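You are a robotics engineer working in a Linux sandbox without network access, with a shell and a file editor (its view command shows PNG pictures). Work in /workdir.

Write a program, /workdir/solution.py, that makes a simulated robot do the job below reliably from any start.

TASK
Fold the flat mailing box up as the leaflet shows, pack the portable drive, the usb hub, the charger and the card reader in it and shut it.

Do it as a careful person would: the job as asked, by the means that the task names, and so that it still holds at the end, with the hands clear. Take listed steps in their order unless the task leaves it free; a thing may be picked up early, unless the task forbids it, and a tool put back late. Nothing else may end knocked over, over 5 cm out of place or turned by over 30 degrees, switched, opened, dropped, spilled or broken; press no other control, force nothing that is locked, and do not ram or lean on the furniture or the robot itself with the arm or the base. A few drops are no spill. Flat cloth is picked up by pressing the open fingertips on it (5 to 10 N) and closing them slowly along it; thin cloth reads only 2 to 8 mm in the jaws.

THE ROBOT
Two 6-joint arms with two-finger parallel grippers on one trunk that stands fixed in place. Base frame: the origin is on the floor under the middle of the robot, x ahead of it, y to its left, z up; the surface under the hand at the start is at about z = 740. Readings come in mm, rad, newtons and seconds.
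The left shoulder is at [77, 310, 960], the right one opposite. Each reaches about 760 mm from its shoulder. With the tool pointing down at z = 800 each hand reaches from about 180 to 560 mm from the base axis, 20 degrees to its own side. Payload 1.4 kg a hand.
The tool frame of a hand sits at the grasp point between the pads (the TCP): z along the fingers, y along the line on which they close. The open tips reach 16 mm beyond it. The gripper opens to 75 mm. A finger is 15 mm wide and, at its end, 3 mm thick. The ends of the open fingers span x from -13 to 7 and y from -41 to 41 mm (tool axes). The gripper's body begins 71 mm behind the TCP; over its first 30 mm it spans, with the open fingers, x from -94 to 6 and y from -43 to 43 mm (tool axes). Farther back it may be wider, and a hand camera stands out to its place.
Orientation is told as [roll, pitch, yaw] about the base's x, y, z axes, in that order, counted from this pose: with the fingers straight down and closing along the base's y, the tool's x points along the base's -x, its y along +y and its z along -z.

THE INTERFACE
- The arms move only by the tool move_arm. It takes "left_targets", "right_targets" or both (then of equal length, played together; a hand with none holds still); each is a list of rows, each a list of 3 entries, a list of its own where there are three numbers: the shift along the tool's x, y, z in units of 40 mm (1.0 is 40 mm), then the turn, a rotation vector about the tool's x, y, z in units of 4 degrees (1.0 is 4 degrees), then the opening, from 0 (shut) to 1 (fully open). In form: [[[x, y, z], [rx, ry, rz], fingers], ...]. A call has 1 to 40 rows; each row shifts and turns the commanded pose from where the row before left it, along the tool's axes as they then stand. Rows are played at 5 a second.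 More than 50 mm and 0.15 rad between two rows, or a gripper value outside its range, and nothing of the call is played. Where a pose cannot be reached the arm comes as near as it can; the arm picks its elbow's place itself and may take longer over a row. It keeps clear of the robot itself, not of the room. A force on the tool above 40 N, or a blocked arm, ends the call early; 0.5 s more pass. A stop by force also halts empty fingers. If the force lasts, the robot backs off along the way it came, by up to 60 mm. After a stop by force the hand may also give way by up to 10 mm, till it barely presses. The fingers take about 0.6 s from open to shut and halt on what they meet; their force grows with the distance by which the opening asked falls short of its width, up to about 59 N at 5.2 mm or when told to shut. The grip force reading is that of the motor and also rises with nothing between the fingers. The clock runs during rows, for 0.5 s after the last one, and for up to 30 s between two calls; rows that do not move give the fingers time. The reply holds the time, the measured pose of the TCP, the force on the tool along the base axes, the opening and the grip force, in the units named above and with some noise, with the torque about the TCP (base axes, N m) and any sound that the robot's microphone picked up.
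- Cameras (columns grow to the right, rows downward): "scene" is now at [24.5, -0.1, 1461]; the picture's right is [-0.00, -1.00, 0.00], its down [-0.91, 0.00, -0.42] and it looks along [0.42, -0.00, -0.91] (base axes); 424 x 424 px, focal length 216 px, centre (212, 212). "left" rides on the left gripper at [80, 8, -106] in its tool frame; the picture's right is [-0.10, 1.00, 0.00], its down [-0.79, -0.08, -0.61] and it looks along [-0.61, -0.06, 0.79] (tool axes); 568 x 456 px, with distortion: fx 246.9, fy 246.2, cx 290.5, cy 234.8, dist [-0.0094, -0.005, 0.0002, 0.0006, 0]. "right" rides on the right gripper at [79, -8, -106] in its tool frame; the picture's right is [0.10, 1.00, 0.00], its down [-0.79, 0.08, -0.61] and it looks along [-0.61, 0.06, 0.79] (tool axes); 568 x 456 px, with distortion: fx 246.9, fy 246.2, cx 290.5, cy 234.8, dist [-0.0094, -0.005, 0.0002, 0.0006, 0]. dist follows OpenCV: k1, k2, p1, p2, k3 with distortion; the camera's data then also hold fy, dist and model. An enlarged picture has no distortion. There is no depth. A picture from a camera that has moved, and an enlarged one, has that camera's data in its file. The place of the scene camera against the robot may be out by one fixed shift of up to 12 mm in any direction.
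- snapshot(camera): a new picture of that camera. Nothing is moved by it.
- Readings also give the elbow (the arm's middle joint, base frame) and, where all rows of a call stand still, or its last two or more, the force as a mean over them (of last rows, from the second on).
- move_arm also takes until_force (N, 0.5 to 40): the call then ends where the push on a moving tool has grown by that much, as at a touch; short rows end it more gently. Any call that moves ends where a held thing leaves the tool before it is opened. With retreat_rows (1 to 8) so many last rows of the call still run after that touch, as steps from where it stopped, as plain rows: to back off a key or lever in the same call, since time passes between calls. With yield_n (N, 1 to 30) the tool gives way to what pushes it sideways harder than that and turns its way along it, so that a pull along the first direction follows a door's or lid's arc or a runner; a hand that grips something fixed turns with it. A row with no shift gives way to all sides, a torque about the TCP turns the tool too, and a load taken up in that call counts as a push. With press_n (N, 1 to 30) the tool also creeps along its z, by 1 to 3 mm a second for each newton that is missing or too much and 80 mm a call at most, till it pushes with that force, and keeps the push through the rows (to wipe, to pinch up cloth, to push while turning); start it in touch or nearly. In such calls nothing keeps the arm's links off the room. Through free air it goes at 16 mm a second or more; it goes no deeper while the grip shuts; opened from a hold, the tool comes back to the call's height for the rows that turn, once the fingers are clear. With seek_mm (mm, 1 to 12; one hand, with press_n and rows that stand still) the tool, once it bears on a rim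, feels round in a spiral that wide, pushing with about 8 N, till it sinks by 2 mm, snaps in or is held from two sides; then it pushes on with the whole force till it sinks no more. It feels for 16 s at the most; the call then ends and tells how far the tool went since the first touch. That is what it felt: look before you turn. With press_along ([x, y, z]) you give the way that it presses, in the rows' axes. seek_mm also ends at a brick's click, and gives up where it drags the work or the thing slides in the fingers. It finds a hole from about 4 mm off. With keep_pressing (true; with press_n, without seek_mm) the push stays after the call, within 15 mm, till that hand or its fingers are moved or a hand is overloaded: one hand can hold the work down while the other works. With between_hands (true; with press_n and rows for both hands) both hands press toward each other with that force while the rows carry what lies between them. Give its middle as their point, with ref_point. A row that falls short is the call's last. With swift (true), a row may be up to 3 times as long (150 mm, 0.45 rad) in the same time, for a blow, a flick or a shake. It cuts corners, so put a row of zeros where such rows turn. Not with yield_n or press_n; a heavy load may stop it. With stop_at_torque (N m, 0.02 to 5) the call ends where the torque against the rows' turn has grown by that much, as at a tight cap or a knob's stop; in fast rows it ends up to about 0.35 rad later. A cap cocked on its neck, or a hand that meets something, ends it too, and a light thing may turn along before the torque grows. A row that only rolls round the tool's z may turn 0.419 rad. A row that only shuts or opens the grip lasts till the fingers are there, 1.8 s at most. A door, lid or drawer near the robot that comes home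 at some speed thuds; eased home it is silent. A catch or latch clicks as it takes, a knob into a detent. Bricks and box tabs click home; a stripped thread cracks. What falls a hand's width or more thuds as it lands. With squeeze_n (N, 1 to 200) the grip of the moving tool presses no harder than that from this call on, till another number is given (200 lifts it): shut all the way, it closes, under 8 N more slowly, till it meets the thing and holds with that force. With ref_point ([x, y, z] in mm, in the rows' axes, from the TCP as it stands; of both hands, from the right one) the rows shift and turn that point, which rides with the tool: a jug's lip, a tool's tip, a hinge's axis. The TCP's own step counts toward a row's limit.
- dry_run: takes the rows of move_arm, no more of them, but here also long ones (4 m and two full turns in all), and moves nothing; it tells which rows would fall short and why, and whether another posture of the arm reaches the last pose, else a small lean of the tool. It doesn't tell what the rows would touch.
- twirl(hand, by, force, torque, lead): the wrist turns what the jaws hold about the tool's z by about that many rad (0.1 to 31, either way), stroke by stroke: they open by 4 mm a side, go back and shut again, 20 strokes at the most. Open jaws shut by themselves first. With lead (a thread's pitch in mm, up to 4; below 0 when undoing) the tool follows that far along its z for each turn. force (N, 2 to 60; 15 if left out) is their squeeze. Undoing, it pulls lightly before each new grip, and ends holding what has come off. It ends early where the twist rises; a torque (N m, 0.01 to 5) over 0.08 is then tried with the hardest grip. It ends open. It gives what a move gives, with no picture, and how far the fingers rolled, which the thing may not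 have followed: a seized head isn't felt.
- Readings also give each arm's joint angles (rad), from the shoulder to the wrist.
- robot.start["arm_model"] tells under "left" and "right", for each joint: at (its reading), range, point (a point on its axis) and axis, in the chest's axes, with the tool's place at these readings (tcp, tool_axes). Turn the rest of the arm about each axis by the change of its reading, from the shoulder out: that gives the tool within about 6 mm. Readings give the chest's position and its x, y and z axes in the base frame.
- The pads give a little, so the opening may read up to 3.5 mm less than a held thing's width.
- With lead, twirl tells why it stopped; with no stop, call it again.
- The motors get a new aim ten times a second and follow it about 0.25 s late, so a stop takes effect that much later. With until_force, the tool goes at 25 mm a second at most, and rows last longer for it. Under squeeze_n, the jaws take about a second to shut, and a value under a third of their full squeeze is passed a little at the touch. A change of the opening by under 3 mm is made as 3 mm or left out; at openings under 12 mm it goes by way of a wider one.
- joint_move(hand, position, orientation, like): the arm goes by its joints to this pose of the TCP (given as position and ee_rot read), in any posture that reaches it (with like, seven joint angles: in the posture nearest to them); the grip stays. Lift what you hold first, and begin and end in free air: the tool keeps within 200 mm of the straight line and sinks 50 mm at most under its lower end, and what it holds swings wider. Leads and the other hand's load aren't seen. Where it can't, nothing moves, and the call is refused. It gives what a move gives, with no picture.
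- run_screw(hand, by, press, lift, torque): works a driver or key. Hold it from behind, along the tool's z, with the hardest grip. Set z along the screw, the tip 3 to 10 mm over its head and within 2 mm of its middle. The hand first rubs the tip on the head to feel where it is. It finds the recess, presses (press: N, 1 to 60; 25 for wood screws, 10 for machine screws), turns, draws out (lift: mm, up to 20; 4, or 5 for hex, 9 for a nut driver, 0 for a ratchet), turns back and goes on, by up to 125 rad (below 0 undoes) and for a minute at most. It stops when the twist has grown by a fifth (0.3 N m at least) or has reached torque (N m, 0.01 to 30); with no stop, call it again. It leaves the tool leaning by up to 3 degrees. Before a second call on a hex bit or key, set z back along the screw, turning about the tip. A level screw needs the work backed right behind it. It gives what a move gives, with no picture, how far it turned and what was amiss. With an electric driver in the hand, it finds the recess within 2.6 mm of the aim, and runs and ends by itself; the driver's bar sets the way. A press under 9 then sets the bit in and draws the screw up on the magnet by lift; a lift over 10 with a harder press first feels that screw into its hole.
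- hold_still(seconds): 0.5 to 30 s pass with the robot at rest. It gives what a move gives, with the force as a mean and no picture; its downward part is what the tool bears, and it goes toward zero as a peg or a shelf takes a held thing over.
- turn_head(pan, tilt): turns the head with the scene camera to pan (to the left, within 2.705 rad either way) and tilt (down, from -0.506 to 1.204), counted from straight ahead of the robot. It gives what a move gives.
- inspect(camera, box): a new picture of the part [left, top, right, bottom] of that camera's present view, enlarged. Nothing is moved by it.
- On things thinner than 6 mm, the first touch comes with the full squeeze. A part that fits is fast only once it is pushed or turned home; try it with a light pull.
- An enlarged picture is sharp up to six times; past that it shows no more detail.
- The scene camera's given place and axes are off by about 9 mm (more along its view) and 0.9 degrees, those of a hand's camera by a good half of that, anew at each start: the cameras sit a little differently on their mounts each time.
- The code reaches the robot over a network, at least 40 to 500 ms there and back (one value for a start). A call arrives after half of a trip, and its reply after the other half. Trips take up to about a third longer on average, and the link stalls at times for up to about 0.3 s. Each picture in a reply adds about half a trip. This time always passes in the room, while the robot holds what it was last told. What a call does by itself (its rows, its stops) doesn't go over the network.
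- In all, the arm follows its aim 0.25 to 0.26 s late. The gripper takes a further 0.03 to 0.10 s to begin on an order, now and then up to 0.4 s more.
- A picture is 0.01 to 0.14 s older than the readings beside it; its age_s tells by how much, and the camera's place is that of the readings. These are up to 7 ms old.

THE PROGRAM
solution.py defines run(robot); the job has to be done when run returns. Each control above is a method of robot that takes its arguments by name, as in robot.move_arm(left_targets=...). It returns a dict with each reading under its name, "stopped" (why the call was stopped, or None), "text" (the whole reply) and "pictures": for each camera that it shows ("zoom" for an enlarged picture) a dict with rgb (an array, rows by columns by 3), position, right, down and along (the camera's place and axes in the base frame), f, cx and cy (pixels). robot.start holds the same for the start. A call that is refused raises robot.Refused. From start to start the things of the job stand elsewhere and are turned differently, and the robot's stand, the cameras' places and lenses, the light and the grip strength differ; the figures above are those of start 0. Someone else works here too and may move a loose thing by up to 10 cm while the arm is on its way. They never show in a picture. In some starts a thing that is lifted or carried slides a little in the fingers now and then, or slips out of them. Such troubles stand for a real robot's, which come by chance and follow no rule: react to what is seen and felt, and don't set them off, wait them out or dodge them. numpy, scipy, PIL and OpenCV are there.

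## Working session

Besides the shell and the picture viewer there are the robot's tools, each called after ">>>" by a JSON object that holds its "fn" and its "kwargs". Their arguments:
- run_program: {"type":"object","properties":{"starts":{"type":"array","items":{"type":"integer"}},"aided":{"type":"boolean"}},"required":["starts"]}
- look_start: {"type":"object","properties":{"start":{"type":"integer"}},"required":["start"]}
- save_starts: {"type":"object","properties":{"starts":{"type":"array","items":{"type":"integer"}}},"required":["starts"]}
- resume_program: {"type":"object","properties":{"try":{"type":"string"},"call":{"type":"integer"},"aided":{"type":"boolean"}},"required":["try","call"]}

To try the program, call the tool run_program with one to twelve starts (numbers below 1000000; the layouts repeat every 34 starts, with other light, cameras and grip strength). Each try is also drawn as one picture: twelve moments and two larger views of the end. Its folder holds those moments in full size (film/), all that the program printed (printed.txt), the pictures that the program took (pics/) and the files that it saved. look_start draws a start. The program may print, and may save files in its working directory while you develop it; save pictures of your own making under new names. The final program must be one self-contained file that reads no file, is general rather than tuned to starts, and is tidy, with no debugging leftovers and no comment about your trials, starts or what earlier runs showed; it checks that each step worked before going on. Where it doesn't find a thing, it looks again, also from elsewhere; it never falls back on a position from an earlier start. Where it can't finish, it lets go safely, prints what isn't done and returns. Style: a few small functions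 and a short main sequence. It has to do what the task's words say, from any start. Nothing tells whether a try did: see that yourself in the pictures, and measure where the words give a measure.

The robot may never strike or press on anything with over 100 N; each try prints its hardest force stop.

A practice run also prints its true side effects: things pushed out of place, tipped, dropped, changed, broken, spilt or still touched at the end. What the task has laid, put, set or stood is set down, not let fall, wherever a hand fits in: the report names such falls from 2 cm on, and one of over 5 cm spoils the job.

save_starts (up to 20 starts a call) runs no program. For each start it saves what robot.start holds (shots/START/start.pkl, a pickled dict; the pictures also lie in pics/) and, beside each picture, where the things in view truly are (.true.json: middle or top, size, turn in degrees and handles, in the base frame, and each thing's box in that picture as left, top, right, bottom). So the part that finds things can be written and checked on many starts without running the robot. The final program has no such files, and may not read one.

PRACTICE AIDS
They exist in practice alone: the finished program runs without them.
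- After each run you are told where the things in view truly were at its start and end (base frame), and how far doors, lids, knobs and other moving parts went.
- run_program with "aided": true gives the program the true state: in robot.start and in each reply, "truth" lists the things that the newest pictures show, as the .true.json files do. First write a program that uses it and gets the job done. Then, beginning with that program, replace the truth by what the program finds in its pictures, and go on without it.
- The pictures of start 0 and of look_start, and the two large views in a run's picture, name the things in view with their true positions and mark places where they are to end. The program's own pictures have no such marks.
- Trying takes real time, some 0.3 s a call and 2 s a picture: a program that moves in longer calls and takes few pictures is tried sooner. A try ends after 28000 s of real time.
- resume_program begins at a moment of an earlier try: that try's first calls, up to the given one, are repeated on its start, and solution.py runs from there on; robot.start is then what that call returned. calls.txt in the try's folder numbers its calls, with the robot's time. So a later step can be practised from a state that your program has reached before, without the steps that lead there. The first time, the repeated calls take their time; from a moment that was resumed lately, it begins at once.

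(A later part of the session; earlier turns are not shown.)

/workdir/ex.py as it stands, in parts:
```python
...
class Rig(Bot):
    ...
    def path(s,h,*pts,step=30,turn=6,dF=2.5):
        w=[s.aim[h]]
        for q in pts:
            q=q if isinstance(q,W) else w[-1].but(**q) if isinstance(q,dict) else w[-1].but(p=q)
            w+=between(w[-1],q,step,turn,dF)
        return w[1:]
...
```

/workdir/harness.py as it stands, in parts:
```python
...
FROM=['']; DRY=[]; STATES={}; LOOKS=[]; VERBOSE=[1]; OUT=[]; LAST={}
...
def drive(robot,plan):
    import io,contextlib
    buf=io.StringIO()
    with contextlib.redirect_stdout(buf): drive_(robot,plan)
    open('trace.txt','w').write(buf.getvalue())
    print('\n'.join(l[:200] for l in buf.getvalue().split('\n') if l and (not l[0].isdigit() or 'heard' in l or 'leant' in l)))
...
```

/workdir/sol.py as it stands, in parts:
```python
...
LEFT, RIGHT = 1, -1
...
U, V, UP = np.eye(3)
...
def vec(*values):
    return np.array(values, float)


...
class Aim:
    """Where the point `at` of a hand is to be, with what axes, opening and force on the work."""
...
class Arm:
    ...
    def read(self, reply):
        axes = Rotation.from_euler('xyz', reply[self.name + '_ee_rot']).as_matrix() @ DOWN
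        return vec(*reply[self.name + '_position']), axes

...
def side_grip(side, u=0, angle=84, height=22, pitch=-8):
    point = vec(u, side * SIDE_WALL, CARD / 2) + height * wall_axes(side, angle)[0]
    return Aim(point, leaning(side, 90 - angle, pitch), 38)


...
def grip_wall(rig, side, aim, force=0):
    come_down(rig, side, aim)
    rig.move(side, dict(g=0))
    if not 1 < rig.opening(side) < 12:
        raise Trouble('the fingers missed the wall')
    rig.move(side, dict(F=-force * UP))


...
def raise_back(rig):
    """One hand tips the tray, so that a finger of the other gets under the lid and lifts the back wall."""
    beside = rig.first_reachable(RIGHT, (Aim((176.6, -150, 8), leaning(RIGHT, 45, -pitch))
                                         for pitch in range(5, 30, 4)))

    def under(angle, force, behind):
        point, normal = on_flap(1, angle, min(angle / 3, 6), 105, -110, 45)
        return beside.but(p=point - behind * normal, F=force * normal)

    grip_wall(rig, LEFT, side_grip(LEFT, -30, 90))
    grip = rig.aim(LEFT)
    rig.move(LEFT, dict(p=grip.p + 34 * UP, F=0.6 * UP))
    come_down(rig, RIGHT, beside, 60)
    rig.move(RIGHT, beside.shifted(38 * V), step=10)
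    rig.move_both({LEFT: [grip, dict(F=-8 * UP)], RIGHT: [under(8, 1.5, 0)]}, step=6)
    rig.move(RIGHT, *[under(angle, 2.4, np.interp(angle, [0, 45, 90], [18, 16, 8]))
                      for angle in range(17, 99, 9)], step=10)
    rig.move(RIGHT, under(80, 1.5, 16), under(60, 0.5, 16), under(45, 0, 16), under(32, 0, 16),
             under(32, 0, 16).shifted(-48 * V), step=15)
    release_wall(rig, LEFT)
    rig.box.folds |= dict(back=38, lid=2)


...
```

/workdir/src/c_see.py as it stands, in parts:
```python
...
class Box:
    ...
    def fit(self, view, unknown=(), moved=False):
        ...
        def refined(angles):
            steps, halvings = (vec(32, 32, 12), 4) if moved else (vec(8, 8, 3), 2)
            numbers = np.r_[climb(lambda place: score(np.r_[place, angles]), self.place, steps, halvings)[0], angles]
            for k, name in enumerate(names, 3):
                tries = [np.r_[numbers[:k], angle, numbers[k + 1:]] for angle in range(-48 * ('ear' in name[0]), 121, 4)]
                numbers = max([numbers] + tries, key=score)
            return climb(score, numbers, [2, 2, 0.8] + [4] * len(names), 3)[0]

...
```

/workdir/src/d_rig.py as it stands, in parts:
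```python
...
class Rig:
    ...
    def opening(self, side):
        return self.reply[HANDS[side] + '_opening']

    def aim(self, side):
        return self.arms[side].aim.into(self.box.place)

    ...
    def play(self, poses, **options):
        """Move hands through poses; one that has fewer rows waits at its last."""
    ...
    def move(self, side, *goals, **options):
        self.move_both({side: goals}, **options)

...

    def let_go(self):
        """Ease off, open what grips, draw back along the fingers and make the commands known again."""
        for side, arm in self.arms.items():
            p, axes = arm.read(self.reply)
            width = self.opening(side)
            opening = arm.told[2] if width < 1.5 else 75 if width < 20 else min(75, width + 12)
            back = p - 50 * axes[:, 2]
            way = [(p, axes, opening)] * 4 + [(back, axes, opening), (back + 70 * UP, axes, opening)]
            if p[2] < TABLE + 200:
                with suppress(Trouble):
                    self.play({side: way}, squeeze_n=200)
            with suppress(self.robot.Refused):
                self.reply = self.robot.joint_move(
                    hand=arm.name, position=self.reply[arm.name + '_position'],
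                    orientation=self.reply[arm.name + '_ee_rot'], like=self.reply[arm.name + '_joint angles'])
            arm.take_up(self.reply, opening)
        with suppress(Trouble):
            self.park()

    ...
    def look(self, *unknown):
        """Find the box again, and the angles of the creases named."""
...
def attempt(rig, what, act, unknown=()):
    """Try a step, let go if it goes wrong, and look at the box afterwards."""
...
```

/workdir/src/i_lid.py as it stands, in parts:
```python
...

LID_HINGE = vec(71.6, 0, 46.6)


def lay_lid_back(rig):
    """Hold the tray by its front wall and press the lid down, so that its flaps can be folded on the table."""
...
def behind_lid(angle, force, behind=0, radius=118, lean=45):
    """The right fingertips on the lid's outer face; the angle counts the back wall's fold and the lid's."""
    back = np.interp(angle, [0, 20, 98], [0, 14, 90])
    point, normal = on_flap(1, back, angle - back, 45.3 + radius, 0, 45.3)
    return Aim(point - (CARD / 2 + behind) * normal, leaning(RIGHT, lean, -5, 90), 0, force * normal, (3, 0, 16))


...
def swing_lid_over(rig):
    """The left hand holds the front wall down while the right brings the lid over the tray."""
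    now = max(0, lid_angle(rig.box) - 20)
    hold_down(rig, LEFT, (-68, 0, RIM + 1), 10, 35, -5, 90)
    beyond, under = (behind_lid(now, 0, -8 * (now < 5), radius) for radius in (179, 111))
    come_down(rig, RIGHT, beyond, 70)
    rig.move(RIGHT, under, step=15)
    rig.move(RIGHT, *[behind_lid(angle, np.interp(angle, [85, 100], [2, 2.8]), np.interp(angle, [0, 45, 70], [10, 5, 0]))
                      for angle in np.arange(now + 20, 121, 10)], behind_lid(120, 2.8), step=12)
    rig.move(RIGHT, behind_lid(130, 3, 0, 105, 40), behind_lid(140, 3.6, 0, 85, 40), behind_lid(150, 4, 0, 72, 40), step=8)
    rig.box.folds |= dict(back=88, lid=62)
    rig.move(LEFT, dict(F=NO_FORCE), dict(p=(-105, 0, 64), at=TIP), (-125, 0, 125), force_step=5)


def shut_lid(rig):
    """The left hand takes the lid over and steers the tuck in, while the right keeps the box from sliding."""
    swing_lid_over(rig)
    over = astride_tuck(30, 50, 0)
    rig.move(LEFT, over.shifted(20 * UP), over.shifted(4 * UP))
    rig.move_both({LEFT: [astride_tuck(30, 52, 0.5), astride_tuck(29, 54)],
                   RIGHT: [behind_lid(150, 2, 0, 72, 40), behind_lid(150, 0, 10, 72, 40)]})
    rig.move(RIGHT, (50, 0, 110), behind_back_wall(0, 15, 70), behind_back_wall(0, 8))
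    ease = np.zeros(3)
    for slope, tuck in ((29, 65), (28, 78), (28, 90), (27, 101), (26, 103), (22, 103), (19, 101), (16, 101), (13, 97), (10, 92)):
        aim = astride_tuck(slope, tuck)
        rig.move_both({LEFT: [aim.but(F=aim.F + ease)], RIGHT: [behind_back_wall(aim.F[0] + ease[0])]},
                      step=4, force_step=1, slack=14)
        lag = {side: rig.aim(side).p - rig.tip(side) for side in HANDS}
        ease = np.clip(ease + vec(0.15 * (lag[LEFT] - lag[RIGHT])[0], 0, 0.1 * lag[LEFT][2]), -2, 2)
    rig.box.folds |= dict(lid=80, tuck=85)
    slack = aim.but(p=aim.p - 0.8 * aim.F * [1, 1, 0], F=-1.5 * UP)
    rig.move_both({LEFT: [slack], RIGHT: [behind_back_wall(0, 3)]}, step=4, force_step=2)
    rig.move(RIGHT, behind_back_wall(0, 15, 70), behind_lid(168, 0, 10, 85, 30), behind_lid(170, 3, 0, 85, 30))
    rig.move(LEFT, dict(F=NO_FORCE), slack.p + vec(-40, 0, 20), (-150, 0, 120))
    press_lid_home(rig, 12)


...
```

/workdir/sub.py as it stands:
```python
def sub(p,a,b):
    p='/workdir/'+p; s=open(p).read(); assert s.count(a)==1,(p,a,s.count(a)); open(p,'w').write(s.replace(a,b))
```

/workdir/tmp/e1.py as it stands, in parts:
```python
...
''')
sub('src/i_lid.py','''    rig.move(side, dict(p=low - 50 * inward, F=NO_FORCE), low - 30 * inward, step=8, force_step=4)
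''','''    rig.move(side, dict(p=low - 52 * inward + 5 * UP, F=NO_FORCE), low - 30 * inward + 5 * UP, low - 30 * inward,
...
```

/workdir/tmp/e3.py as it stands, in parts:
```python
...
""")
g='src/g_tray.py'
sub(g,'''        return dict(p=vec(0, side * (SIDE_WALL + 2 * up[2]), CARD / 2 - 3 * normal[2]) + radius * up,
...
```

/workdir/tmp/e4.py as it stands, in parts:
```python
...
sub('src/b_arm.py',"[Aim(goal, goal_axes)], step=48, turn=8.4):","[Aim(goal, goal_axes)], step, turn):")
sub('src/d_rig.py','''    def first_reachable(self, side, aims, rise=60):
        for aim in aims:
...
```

>>> {"fn": "resume_program", "kwargs": {"try": "115_start36", "call": 390, "aided": true}}

```text
start 36: the program ran to its end; ended at 651 s after 6 calls; force stops 0; side effects: parcel left side is still touched; picture: runs/118_start36/film.png
truly, at the start (base frame, mm): flat mailing box middle [443.0, -112.0, 741.0], turned -82.0 degrees; portable drive middle [369.0, 210.0, 748.0], turned 43.0 degrees; flat mailing box inside top [445.0, -112.0, 743.0], turned -82.0 degrees; usb hub middle [612.0, 113.0, 749.0], turned 172.0 degrees; charger middle [606.0, -281.0, 750.0], turned -168.0 degrees; card reader middle [329.0, -325.0, 748.0], turned 160.0 degrees; flat mailing box left front ear middle [331.0, -2.0, 741.0], turned to -0.0 degrees (shut 90.0, open 0.0); flat mailing box left side middle [427.0, 11.0, 741.0], turned to 0.0 degrees (shut 90.0, open 0.0); flat mailing box inner wall middle [299.0, -131.0, 741.0], turned to 0.0 degrees (shut 90.0, open 0.0); flat mailing box wall top middle [324.0, -128.0, 741.0], turned to -0.0 degrees (shut 90.0, open 0.0); flat mailing box front wall middle [350.0, -124.0, 741.0], turned to -0.0 degrees (shut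 90.0, open 0.0); flat mailing box right front ear middle [363.0, -248.0, 741.0], turned to -0.0 degrees (shut 90.0, open 0.0); flat mailing box left back ear middle [520.0, 23.0, 741.0], turned to 0.0 degrees (shut 90.0, open 0.0); flat mailing box right side middle [459.0, -235.0, 741.0], turned to 0.0 degrees (shut 90.0, open 0.0); flat mailing box back wall middle [537.0, -100.0, 741.0], turned to -0.0 degrees (shut 90.0, open 0.0); air bulb middle [295.0, 385.0, 784.0], turned -90.0 degrees
truly, at the end (base frame, mm): flat mailing box middle [369.0, -81.0, 773.0], turned -90.0 degrees; portable drive middle [369.0, 210.0, 748.0], turned 43.0 degrees; flat mailing box inside top [371.0, -81.0, 774.0], turned -90.0 degrees; usb hub middle [496.0, 145.0, 749.0], turned 172.0 degrees; charger middle [522.0, -329.0, 750.0], turned -169.0 degrees; card reader middle [329.0, -325.0, 748.0], turned 160.0 degrees; flat mailing box left side middle [369.0, 21.0, 797.0], turned to 89.7 degrees (shut 90.0, open 0.0); flat mailing box left front ear middle [300.0, -8.0, 797.0], turned to 89.6 degrees (shut 90.0, open 0.0); flat mailing box left back ear middle [437.0, -5.0, 796.0], turned to 90.8 degrees (shut 90.0, open 0.0); flat mailing box inner wall middle [304.0, -81.0, 796.0], turned to 86.5 degrees (shut 90.0, open 0.0); flat mailing box wall top middle [301.0, -82.0, 818.0], turned to 92.6 degrees (shut 90.0, open 0.0); flat mailing box front wall middle [297.0, -81.0, 796.0], turned to 89.4 degrees (shut 90.0, open 0.0); flat mailing box back wall middle [463.0, -80.0, 772.0], turned to -0.7 degrees (shut 90.0, open 0.0); flat mailing box right front ear middle [301.0, -154.0, 795.0], turned to 89.6 degrees (shut 90.0, open 0.0); flat mailing box right back ear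 middle [437.0, -157.0, 794.0], turned to 91.6 degrees (shut 90.0, open 0.0); flat mailing box right side middle [370.0, -183.0, 794.0], turned to 89.7 degrees (shut 90.0, open 0.0)
truly, parts that move: flat mailing box left front ear turns from 90 (shut) to 0 (open) degrees: -0 at the start, -38.2 to 159.9 on the way, 89.6 at the end; flat mailing box left side turns from 90 (shut) to 0 (open) degrees: 0 at the start, 0 to 150.3 on the way, 89.7 at the end; flat mailing box inner wall turns from 90 (shut) to 0 (open) degrees: 0 at the start, 0 to 110.8 on the way, 86.5 at the end; flat mailing box wall top turns from 90 (shut) to 0 (open) degrees: -0 at the start, -0 to 98.5 on the way, 92.6 at the end; flat mailing box front wall turns from 90 (shut) to 0 (open) degrees: -0 at the start, -0 to 101.8 on the way, 89.4 at the end; flat mailing box right front ear turns from 90 (shut) to 0 (open) degrees: -0 at the start, -36.6 to 151.7 on the way, 89.6 at the end; flat mailing box left back ear turns from 90 (shut) to 0 (open) degrees: 0 at the start, -38.1 to 172.1 on the way, 90.8 at the end; flat mailing box right side turns from 90 (shut) to 0 (open) degrees: 0 at the start, 0 to 149.8 on the way, 89.7 at the end
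state from /workdir/runs/115_start36/rigs.pkl 642.5
ENDED KeyError('centre') [('plan', 13), ('show', 6)]
end t=651 calls=6 real=10 cpu=1
```

```bash
cd /workdir && python3 - <<'EOF'
from sub import sub
sub('src/g_tray.py',"Aim((176.6, -150, 8), leaning","Aim((176.6, -150, 13), leaning")
sub('src/g_tray.py',"dict(p=grip.p + 34 * UP, F=0.6 * UP)","dict(p=grip.p + 38 * UP, F=0.6 * UP)")
EOF
./build.sh; cat build.sh; python3 - <<'EOF'
import ast,re
s=open('/workdir/sol.py').read(); t=ast.parse(s)
names=set()
for n in ast.walk(t):
    if isinstance(n,(ast.FunctionDef,ast.ClassDef)): names.add(n.name)
    if isinstance(n,(ast.Import,ast.ImportFrom)): names|={(a.asname or a.name) for a in n.names}
for n in t.body:
    if isinstance(n,ast.Assign):
        for x in ast.walk(n.targets[0]):
            if isinstance(x,ast.Name): names.add(x.id)
print('unused',[n for n in names if len(re.findall(r'\b'+n+r'\b',s))<2])
for f in ast.walk(t):
    if isinstance(f,ast.FunctionDef):
        st={x.id for x in ast.walk(f) if isinstance(x,ast.Name) and isinstance(x.ctx,ast.Store)}|{a.arg for a in f.args.args}
        ld={x.id for x in ast.walk(f) if isinstance(x,ast.Name) and isinstance(x.ctx,ast.Load)}
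        if st-ld-{'_','self'}: print(f.name,st-ld-{'_','self'})
for i,l in enumerate(s.split('\n'),1):
    if len(l)>120: print(i,len(l),l.strip()[:80])
print(sorted([(f.end_lineno-f.lineno+1,f.name) for f in ast.walk(t) if isinstance(f,ast.FunctionDef)])[-8:])
EOF
grep -n "print(" sol.py
```

```text
1857 sol.py
#!/bin/bash
cd /workdir; cat src/[a-z]_*.py > sol.py; python3 -m pyflakes sol.py 2>/dev/null; wc -l sol.py
unused ['run', '__post_init__']
529 121 tries = [np.r_[numbers[:k], angle, numbers[k + 1:]] for angle in range(-48 * ('e
1740 121 rig.move(RIGHT, *[behind_lid(angle, np.interp(angle, [85, 100], [2, 2.8]), np.in
1742 123 rig.move(RIGHT, behind_lid(130, 3, 0, 105, 40), behind_lid(140, 3.6, 0, 85, 40),
1756 129 for slope, tuck in ((29, 65), (28, 78), (28, 90), (27, 101), (26, 103), (22, 103
[(21, 'fold_side'), (21, 'raise_back'), (21, 'shut_lid'), (22, 'roll_front'), (23, 'make_panels'), (24, 'turn_ear'), (27, 'fit'), (30, 'fold_flap')]
780:        print(f'{what}: {trouble}')
1854:            print(f'Gave up at: {reason}. Not done: {", ".join(list(stages)[done:])}.')
1857:    print('The box is folded, packed and shut.')
```

```bash
cd /workdir && python3 - <<'EOF'
from sub import sub
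sub('src/d_rig.py','''    def let_go(self):
        """Ease off, open what grips, draw back along the fingers and make the commands known again."""
        for side, arm in self.arms.items():
            p, axes = arm.read(self.reply)
''','''    def set_down(self, side):
        """Lower a hand that grips something till it touches."""
        p, axes = self.arms[side].read(self.reply)
        if self.arms[side].told[2] == 0 and self.opening(side) > 1.5:
            with suppress(Trouble):
                self.play({side: [(p - depth * UP, axes, 0) for depth in range(0, 66, 5)]}, until_force=6)

    def let_go(self):
        """Set down what is held, open the grip, draw back along the fingers and make the commands known again."""
        for side, arm in self.arms.items():
            self.set_down(side)
            p, axes = arm.read(self.reply)
''')
sub('src/c_see.py',"""                tries = [np.r_[numbers[:k], angle, numbers[k + 1:]] for angle in range(-48 * ('ear' in name[0]), 121, 4)]
""","""                lowest = -48 if 'ear' in name[0] else 0
                tries = [np.r_[numbers[:k], angle, numbers[k + 1:]] for angle in range(lowest, 121, 4)]
""")
sub('src/i_lid.py',"""    rig.move(RIGHT, *[behind_lid(angle, np.interp(angle, [85, 100], [2, 2.8]), np.interp(angle, [0, 45, 70], [10, 5, 0]))
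                      for angle in np.arange(now + 20, 121, 10)], behind_lid(120, 2.8), step=12)
    rig.move(RIGHT, behind_lid(130, 3, 0, 105, 40), behind_lid(140, 3.6, 0, 85, 40), behind_lid(150, 4, 0, 72, 40), step=8)
""","""    rising = [behind_lid(angle, np.interp(angle, [85, 100], [2, 2.8]), np.interp(angle, [0, 45, 70], [10, 5, 0]))
              for angle in np.arange(now + 20, 121, 10)]
    rig.move(RIGHT, *rising, behind_lid(120, 2.8), step=12)
    rig.move(RIGHT, behind_lid(130, 3, 0, 105, 40), behind_lid(140, 3.6, 0, 85, 40), behind_lid(150, 4, 0, 72, 40),
             step=8)
""")
sub('src/i_lid.py',"""    for slope, tuck in ((29, 65), (28, 78), (28, 90), (27, 101), (26, 103), (22, 103), (19, 101), (16, 101), (13, 97), (10, 92)):
""","""    for slope, tuck in TUCK_PATH:
""")
sub('src/i_lid.py',"""LID_HINGE = vec(71.6, 0, 46.6)
""","""LID_HINGE = vec(71.6, 0, 46.6)
# The lid's slope and the tuck's fold, as the tuck is steered in behind the front wall.
TUCK_PATH = ((29, 65), (28, 78), (28, 90), (27, 101), (26, 103), (22, 103), (19, 101), (16, 101), (13, 97), (10, 92))
""")
EOF
./build.sh; cat > solution.py <<'EOF'
import sys; sys.path.insert(0,'/workdir')
from harness import *
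FROM[0]='115_start36'
def plan(rig):
    grip_wall(rig, LEFT, side_grip(LEFT, -30, 90))
    grip = rig.aim(LEFT)
    rig.move(LEFT, dict(p=grip.p + 38 * UP, F=0.6 * UP))
    rig.let_go(); rig.look('back','lid')
    attempt(rig,'back',lambda: raise_back(rig), ['back', 'lid'])
def run(robot): drive(robot,plan)
EOF
```

```text
1870 sol.py
```

>>> {"fn": "resume_program", "kwargs": {"try": "115_start36", "call": 390, "aided": true}}

```text
start 36: the program ran to its end; ended at 695 s after 25 calls; force stops 0; side effects: none; picture: runs/119_start36/film.png
truly, at the start (base frame, mm): flat mailing box middle [443.0, -112.0, 741.0], turned -82.0 degrees; portable drive middle [369.0, 210.0, 748.0], turned 43.0 degrees; flat mailing box inside top [445.0, -112.0, 743.0], turned -82.0 degrees; usb hub middle [612.0, 113.0, 749.0], turned 172.0 degrees; charger middle [606.0, -281.0, 750.0], turned -168.0 degrees; card reader middle [329.0, -325.0, 748.0], turned 160.0 degrees; flat mailing box left front ear middle [331.0, -2.0, 741.0], turned to -0.0 degrees (shut 90.0, open 0.0); flat mailing box left side middle [427.0, 11.0, 741.0], turned to 0.0 degrees (shut 90.0, open 0.0); flat mailing box inner wall middle [299.0, -131.0, 741.0], turned to 0.0 degrees (shut 90.0, open 0.0); flat mailing box wall top middle [324.0, -128.0, 741.0], turned to -0.0 degrees (shut 90.0, open 0.0); flat mailing box front wall middle [350.0, -124.0, 741.0], turned to -0.0 degrees (shut 90.0, open 0.0); flat mailing box right front ear middle [363.0, -248.0, 741.0], turned to -0.0 degrees (shut 90.0, open 0.0); flat mailing box left back ear middle [520.0, 23.0, 741.0], turned to 0.0 degrees (shut 90.0, open 0.0); flat mailing box right side middle [459.0, -235.0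, 741.0], turned to 0.0 degrees (shut 90.0, open 0.0); flat mailing box back wall middle [537.0, -100.0, 741.0], turned to -0.0 degrees (shut 90.0, open 0.0); air bulb middle [295.0, 385.0, 784.0], turned -90.0 degrees
truly, at the end (base frame, mm): flat mailing box middle [366.0, -82.0, 741.0], turned -91.0 degrees; portable drive middle [369.0, 210.0, 748.0], turned 43.0 degrees; flat mailing box inside top [367.0, -82.0, 743.0], turned -91.0 degrees; usb hub middle [496.0, 145.0, 749.0], turned 172.0 degrees; charger middle [522.0, -329.0, 750.0], turned -169.0 degrees; card reader middle [329.0, -325.0, 748.0], turned 160.0 degrees; key brush middle [295.0, 445.0, 781.0], turned -90.0 degrees; air bulb middle [295.0, 385.0, 784.0], turned -90.0 degrees; lens pen middle [295.0, 505.0, 773.0], turned -90.0 degrees; flat mailing box right side middle [364.0, -183.0, 764.0], turned to 89.6 degrees (shut 90.0, open 0.0); purple cloth middle [496.0, 296.0, 760.0], its own corners [[442.0, 222.0, 742.0], [510.0, 269.0, 741.0], [621.0, 291.0, 741.0], [391.0, 377.0, 741.0]], 31% lying open; flat mailing box right back ear middle [432.0, -159.0, 764.0], turned to 91.5 degrees (shut 90.0, open 0.0); flat mailing box wall top middle [297.0, -81.0, 786.0], turned to 92.6 degrees (shut 90.0, open 0.0); flat mailing box front wall middle [294.0, -81.0, 764.0], turned to 89.4 degrees (shut 90.0, open 0.0); flat mailing box right lid wing middle [530.0, -198.0, 807.0], turned to 1.4 degrees (shut 90.0, open 0.0); flat mailing box inner wall middle [301.0, -81.0, 764.0], turned to 86.5 degrees (shut 90.0, open 0.0)
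truly, parts that move: flat mailing box left front ear turns from 90 (shut) to 0 (open) degrees: -0 at the start, -0 to -0 on the way, -0 at the end; flat mailing box left side turns from 90 (shut) to 0 (open) degrees: 0 at the start, 0 to 91.7 on the way, 91.7 at the end; flat mailing box inner wall turns from 90 (shut) to 0 (open) degrees: 0 at the start, 0 to 86.5 on the way, 86.5 at the end; flat mailing box wall top turns from 90 (shut) to 0 (open) degrees: -0 at the start, -0 to 92.6 on the way, 92.6 at the end; flat mailing box front wall turns from 90 (shut) to 0 (open) degrees: -0 at the start, -0 to 89.4 on the way, 89.4 at the end; flat mailing box right front ear turns from 90 (shut) to 0 (open) degrees: -0 at the start, -0 to -0 on the way, -0 at the end; flat mailing box left back ear turns from 90 (shut) to 0 (open) degrees: 0 at the start, 0 to 90.8 on the way, 90.8 at the end; flat mailing box right side turns from 90 (shut) to 0 (open) degrees: 0 at the start, 0 to 89.7 on the way, 89.6 at the end
state from /workdir/runs/115_start36/rigs.pkl 642.5
   TROUBLE in play: stopped in row 12 (left hand): the force on the tool changed by as much as was asked; the commanded pose now lies on the row's line, as far along as the tool got
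end t=695 calls=25 real=60 cpu=2
```

```bash
cd /workdir && cat $(ls -d runs/*_start36 | tail -1)/trace.txt | cut -c1-220
```

```text
state from /workdir/runs/115_start36/rigs.pkl 642.5
1 come_down:1013 LS=90 WT=93 IW=86 LBE=91 FW=89 RBE=92 RS=90 @371,-80,0 dri:369,210,8,y43 hub:496,145,9,y172 cha:522,-329,10,y-169 rea:329,-325,8,y160 
2 come_down:1014 l[-32 98 23] lag[2 4 1] F[1 0 1] o38.1  
3 grip_wall:1040 l[-32 98 22] lag[2 4 1] F[0 0 1] o2.2 @371,-83,0 
4 grip_wall:1043 l[-32 98 22] lag[2 4 1] F[0 0 2] o1.9  
5 plan:7 l[-32 100 60] lag[2 2 1] F[-1 0 0] o1.9 @369,-81,0 tilt1 
   TROUBLE in play: stopped in row 12 (left hand): the force on the tool changed by as much as was asked; the commanded pose now lies on the row's line, as far along as the tool got
6 set_down:725 l[-31 98 22] lag[0 0 0] F[1 -1 2] o1.9 @371,-83,0  stopped in row 12 (left hand): the force on the tool changed by as much as was asked; the commanded pose now lies on the row's line, as far along as the t
7 let_go:738 l[-43 104 135] lag[12 -6 -113] F[0 0 0] o74.7  
11 t662 LOOK q0.88 [368.5 -83.2   0.3] true-[ 2.5  0.2 -0.3] BW=-1(nan) L=0(nan) 0.5s
13 come_down:1014 l[-31 98 22] lag[1 3 2] F[0 0 0] o37.7  
14 grip_wall:1040 l[-32 99 20] lag[2 2 4] F[1 0 1] o2.2 @371,-85,0 
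15 grip_wall:1043 l[-32 99 20] lag[2 2 4] F[0 0 1] o1.9  
16 raise_back:1311 l[-32 102 61] lag[2 0 0] F[-1 0 -1] o1.9 @369,-83,0 
18 come_down:1014 r[174 -153 7] lag[3 3 6] F[-3 0 2]  
19 raise_back:1313 r[175 -114 8] lag[2 2 5] F[2 -1 -1] @370,-82,0 tilt1 
20 raise_back:1314 l[-31 102 19] lag[1 0 4] F[1 1 6] o2.2 r[176 -114 15] lag[-1 4 4] F[4 -3 -2] RLW=5 LS=92 L=5 BW=10 @374,-83,1 tilt3 
21 raise_back:1315 r[62 -120 95] lag[-4 10 11] F[5 -2 -2] RLW=9 L=3 @361,-85,-4 tilt3 
22 raise_back:1317 r[165 -161 49] lag[2 3 1] F[-4 0 0] RLW=2 BW=36 L=0 @365,-82,-1 tilt1 
23 release_wall:1048 l[-31 100 80] lag[1 2 -2] F[2 -2 -1] o30.0  
25 t695 LOOK q0.84 [362.8 -82.2  -0.5] true-[ 3.2  0.2 -0.5] BW=32(nan) L=-0(nan) 0.3s
end t=695 calls=25 real=60 cpu=2
```

```bash
cd /workdir && python3 - <<'EOF'
from sub import sub
sub('src/g_tray.py',"Aim((176.6, -150, 13), leaning","Aim((176.6, -150, 14), leaning")
sub('src/g_tray.py','"""One hand tips the tray, so that a finger of the other gets under the lid and lifts the back wall."""','"""One hand lifts the tray a little, so that a finger of the other gets under the lid and raises the back wall."""')
EOF
./build.sh; python3 reach.py | tail -7; awk 'length>120' sol.py; cp sol.py solution.py; python3 -c "import solution"; mkdir -p tmp/versions; cp sol.py tmp/versions/v120.py
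```

```text
1870 sol.py
[ 351. -100.    0.] {}
[351.  25.   0.] {}
[371. -75.   0.] {('front', 'grip_wall:1039'): '34'}
[391. -50.   0.] {('front', 'grip_wall:1039'): '34'}
[391.  25.   0.] {}
[345. -10.   0.] {}
[380.  60. -90.] {}
```

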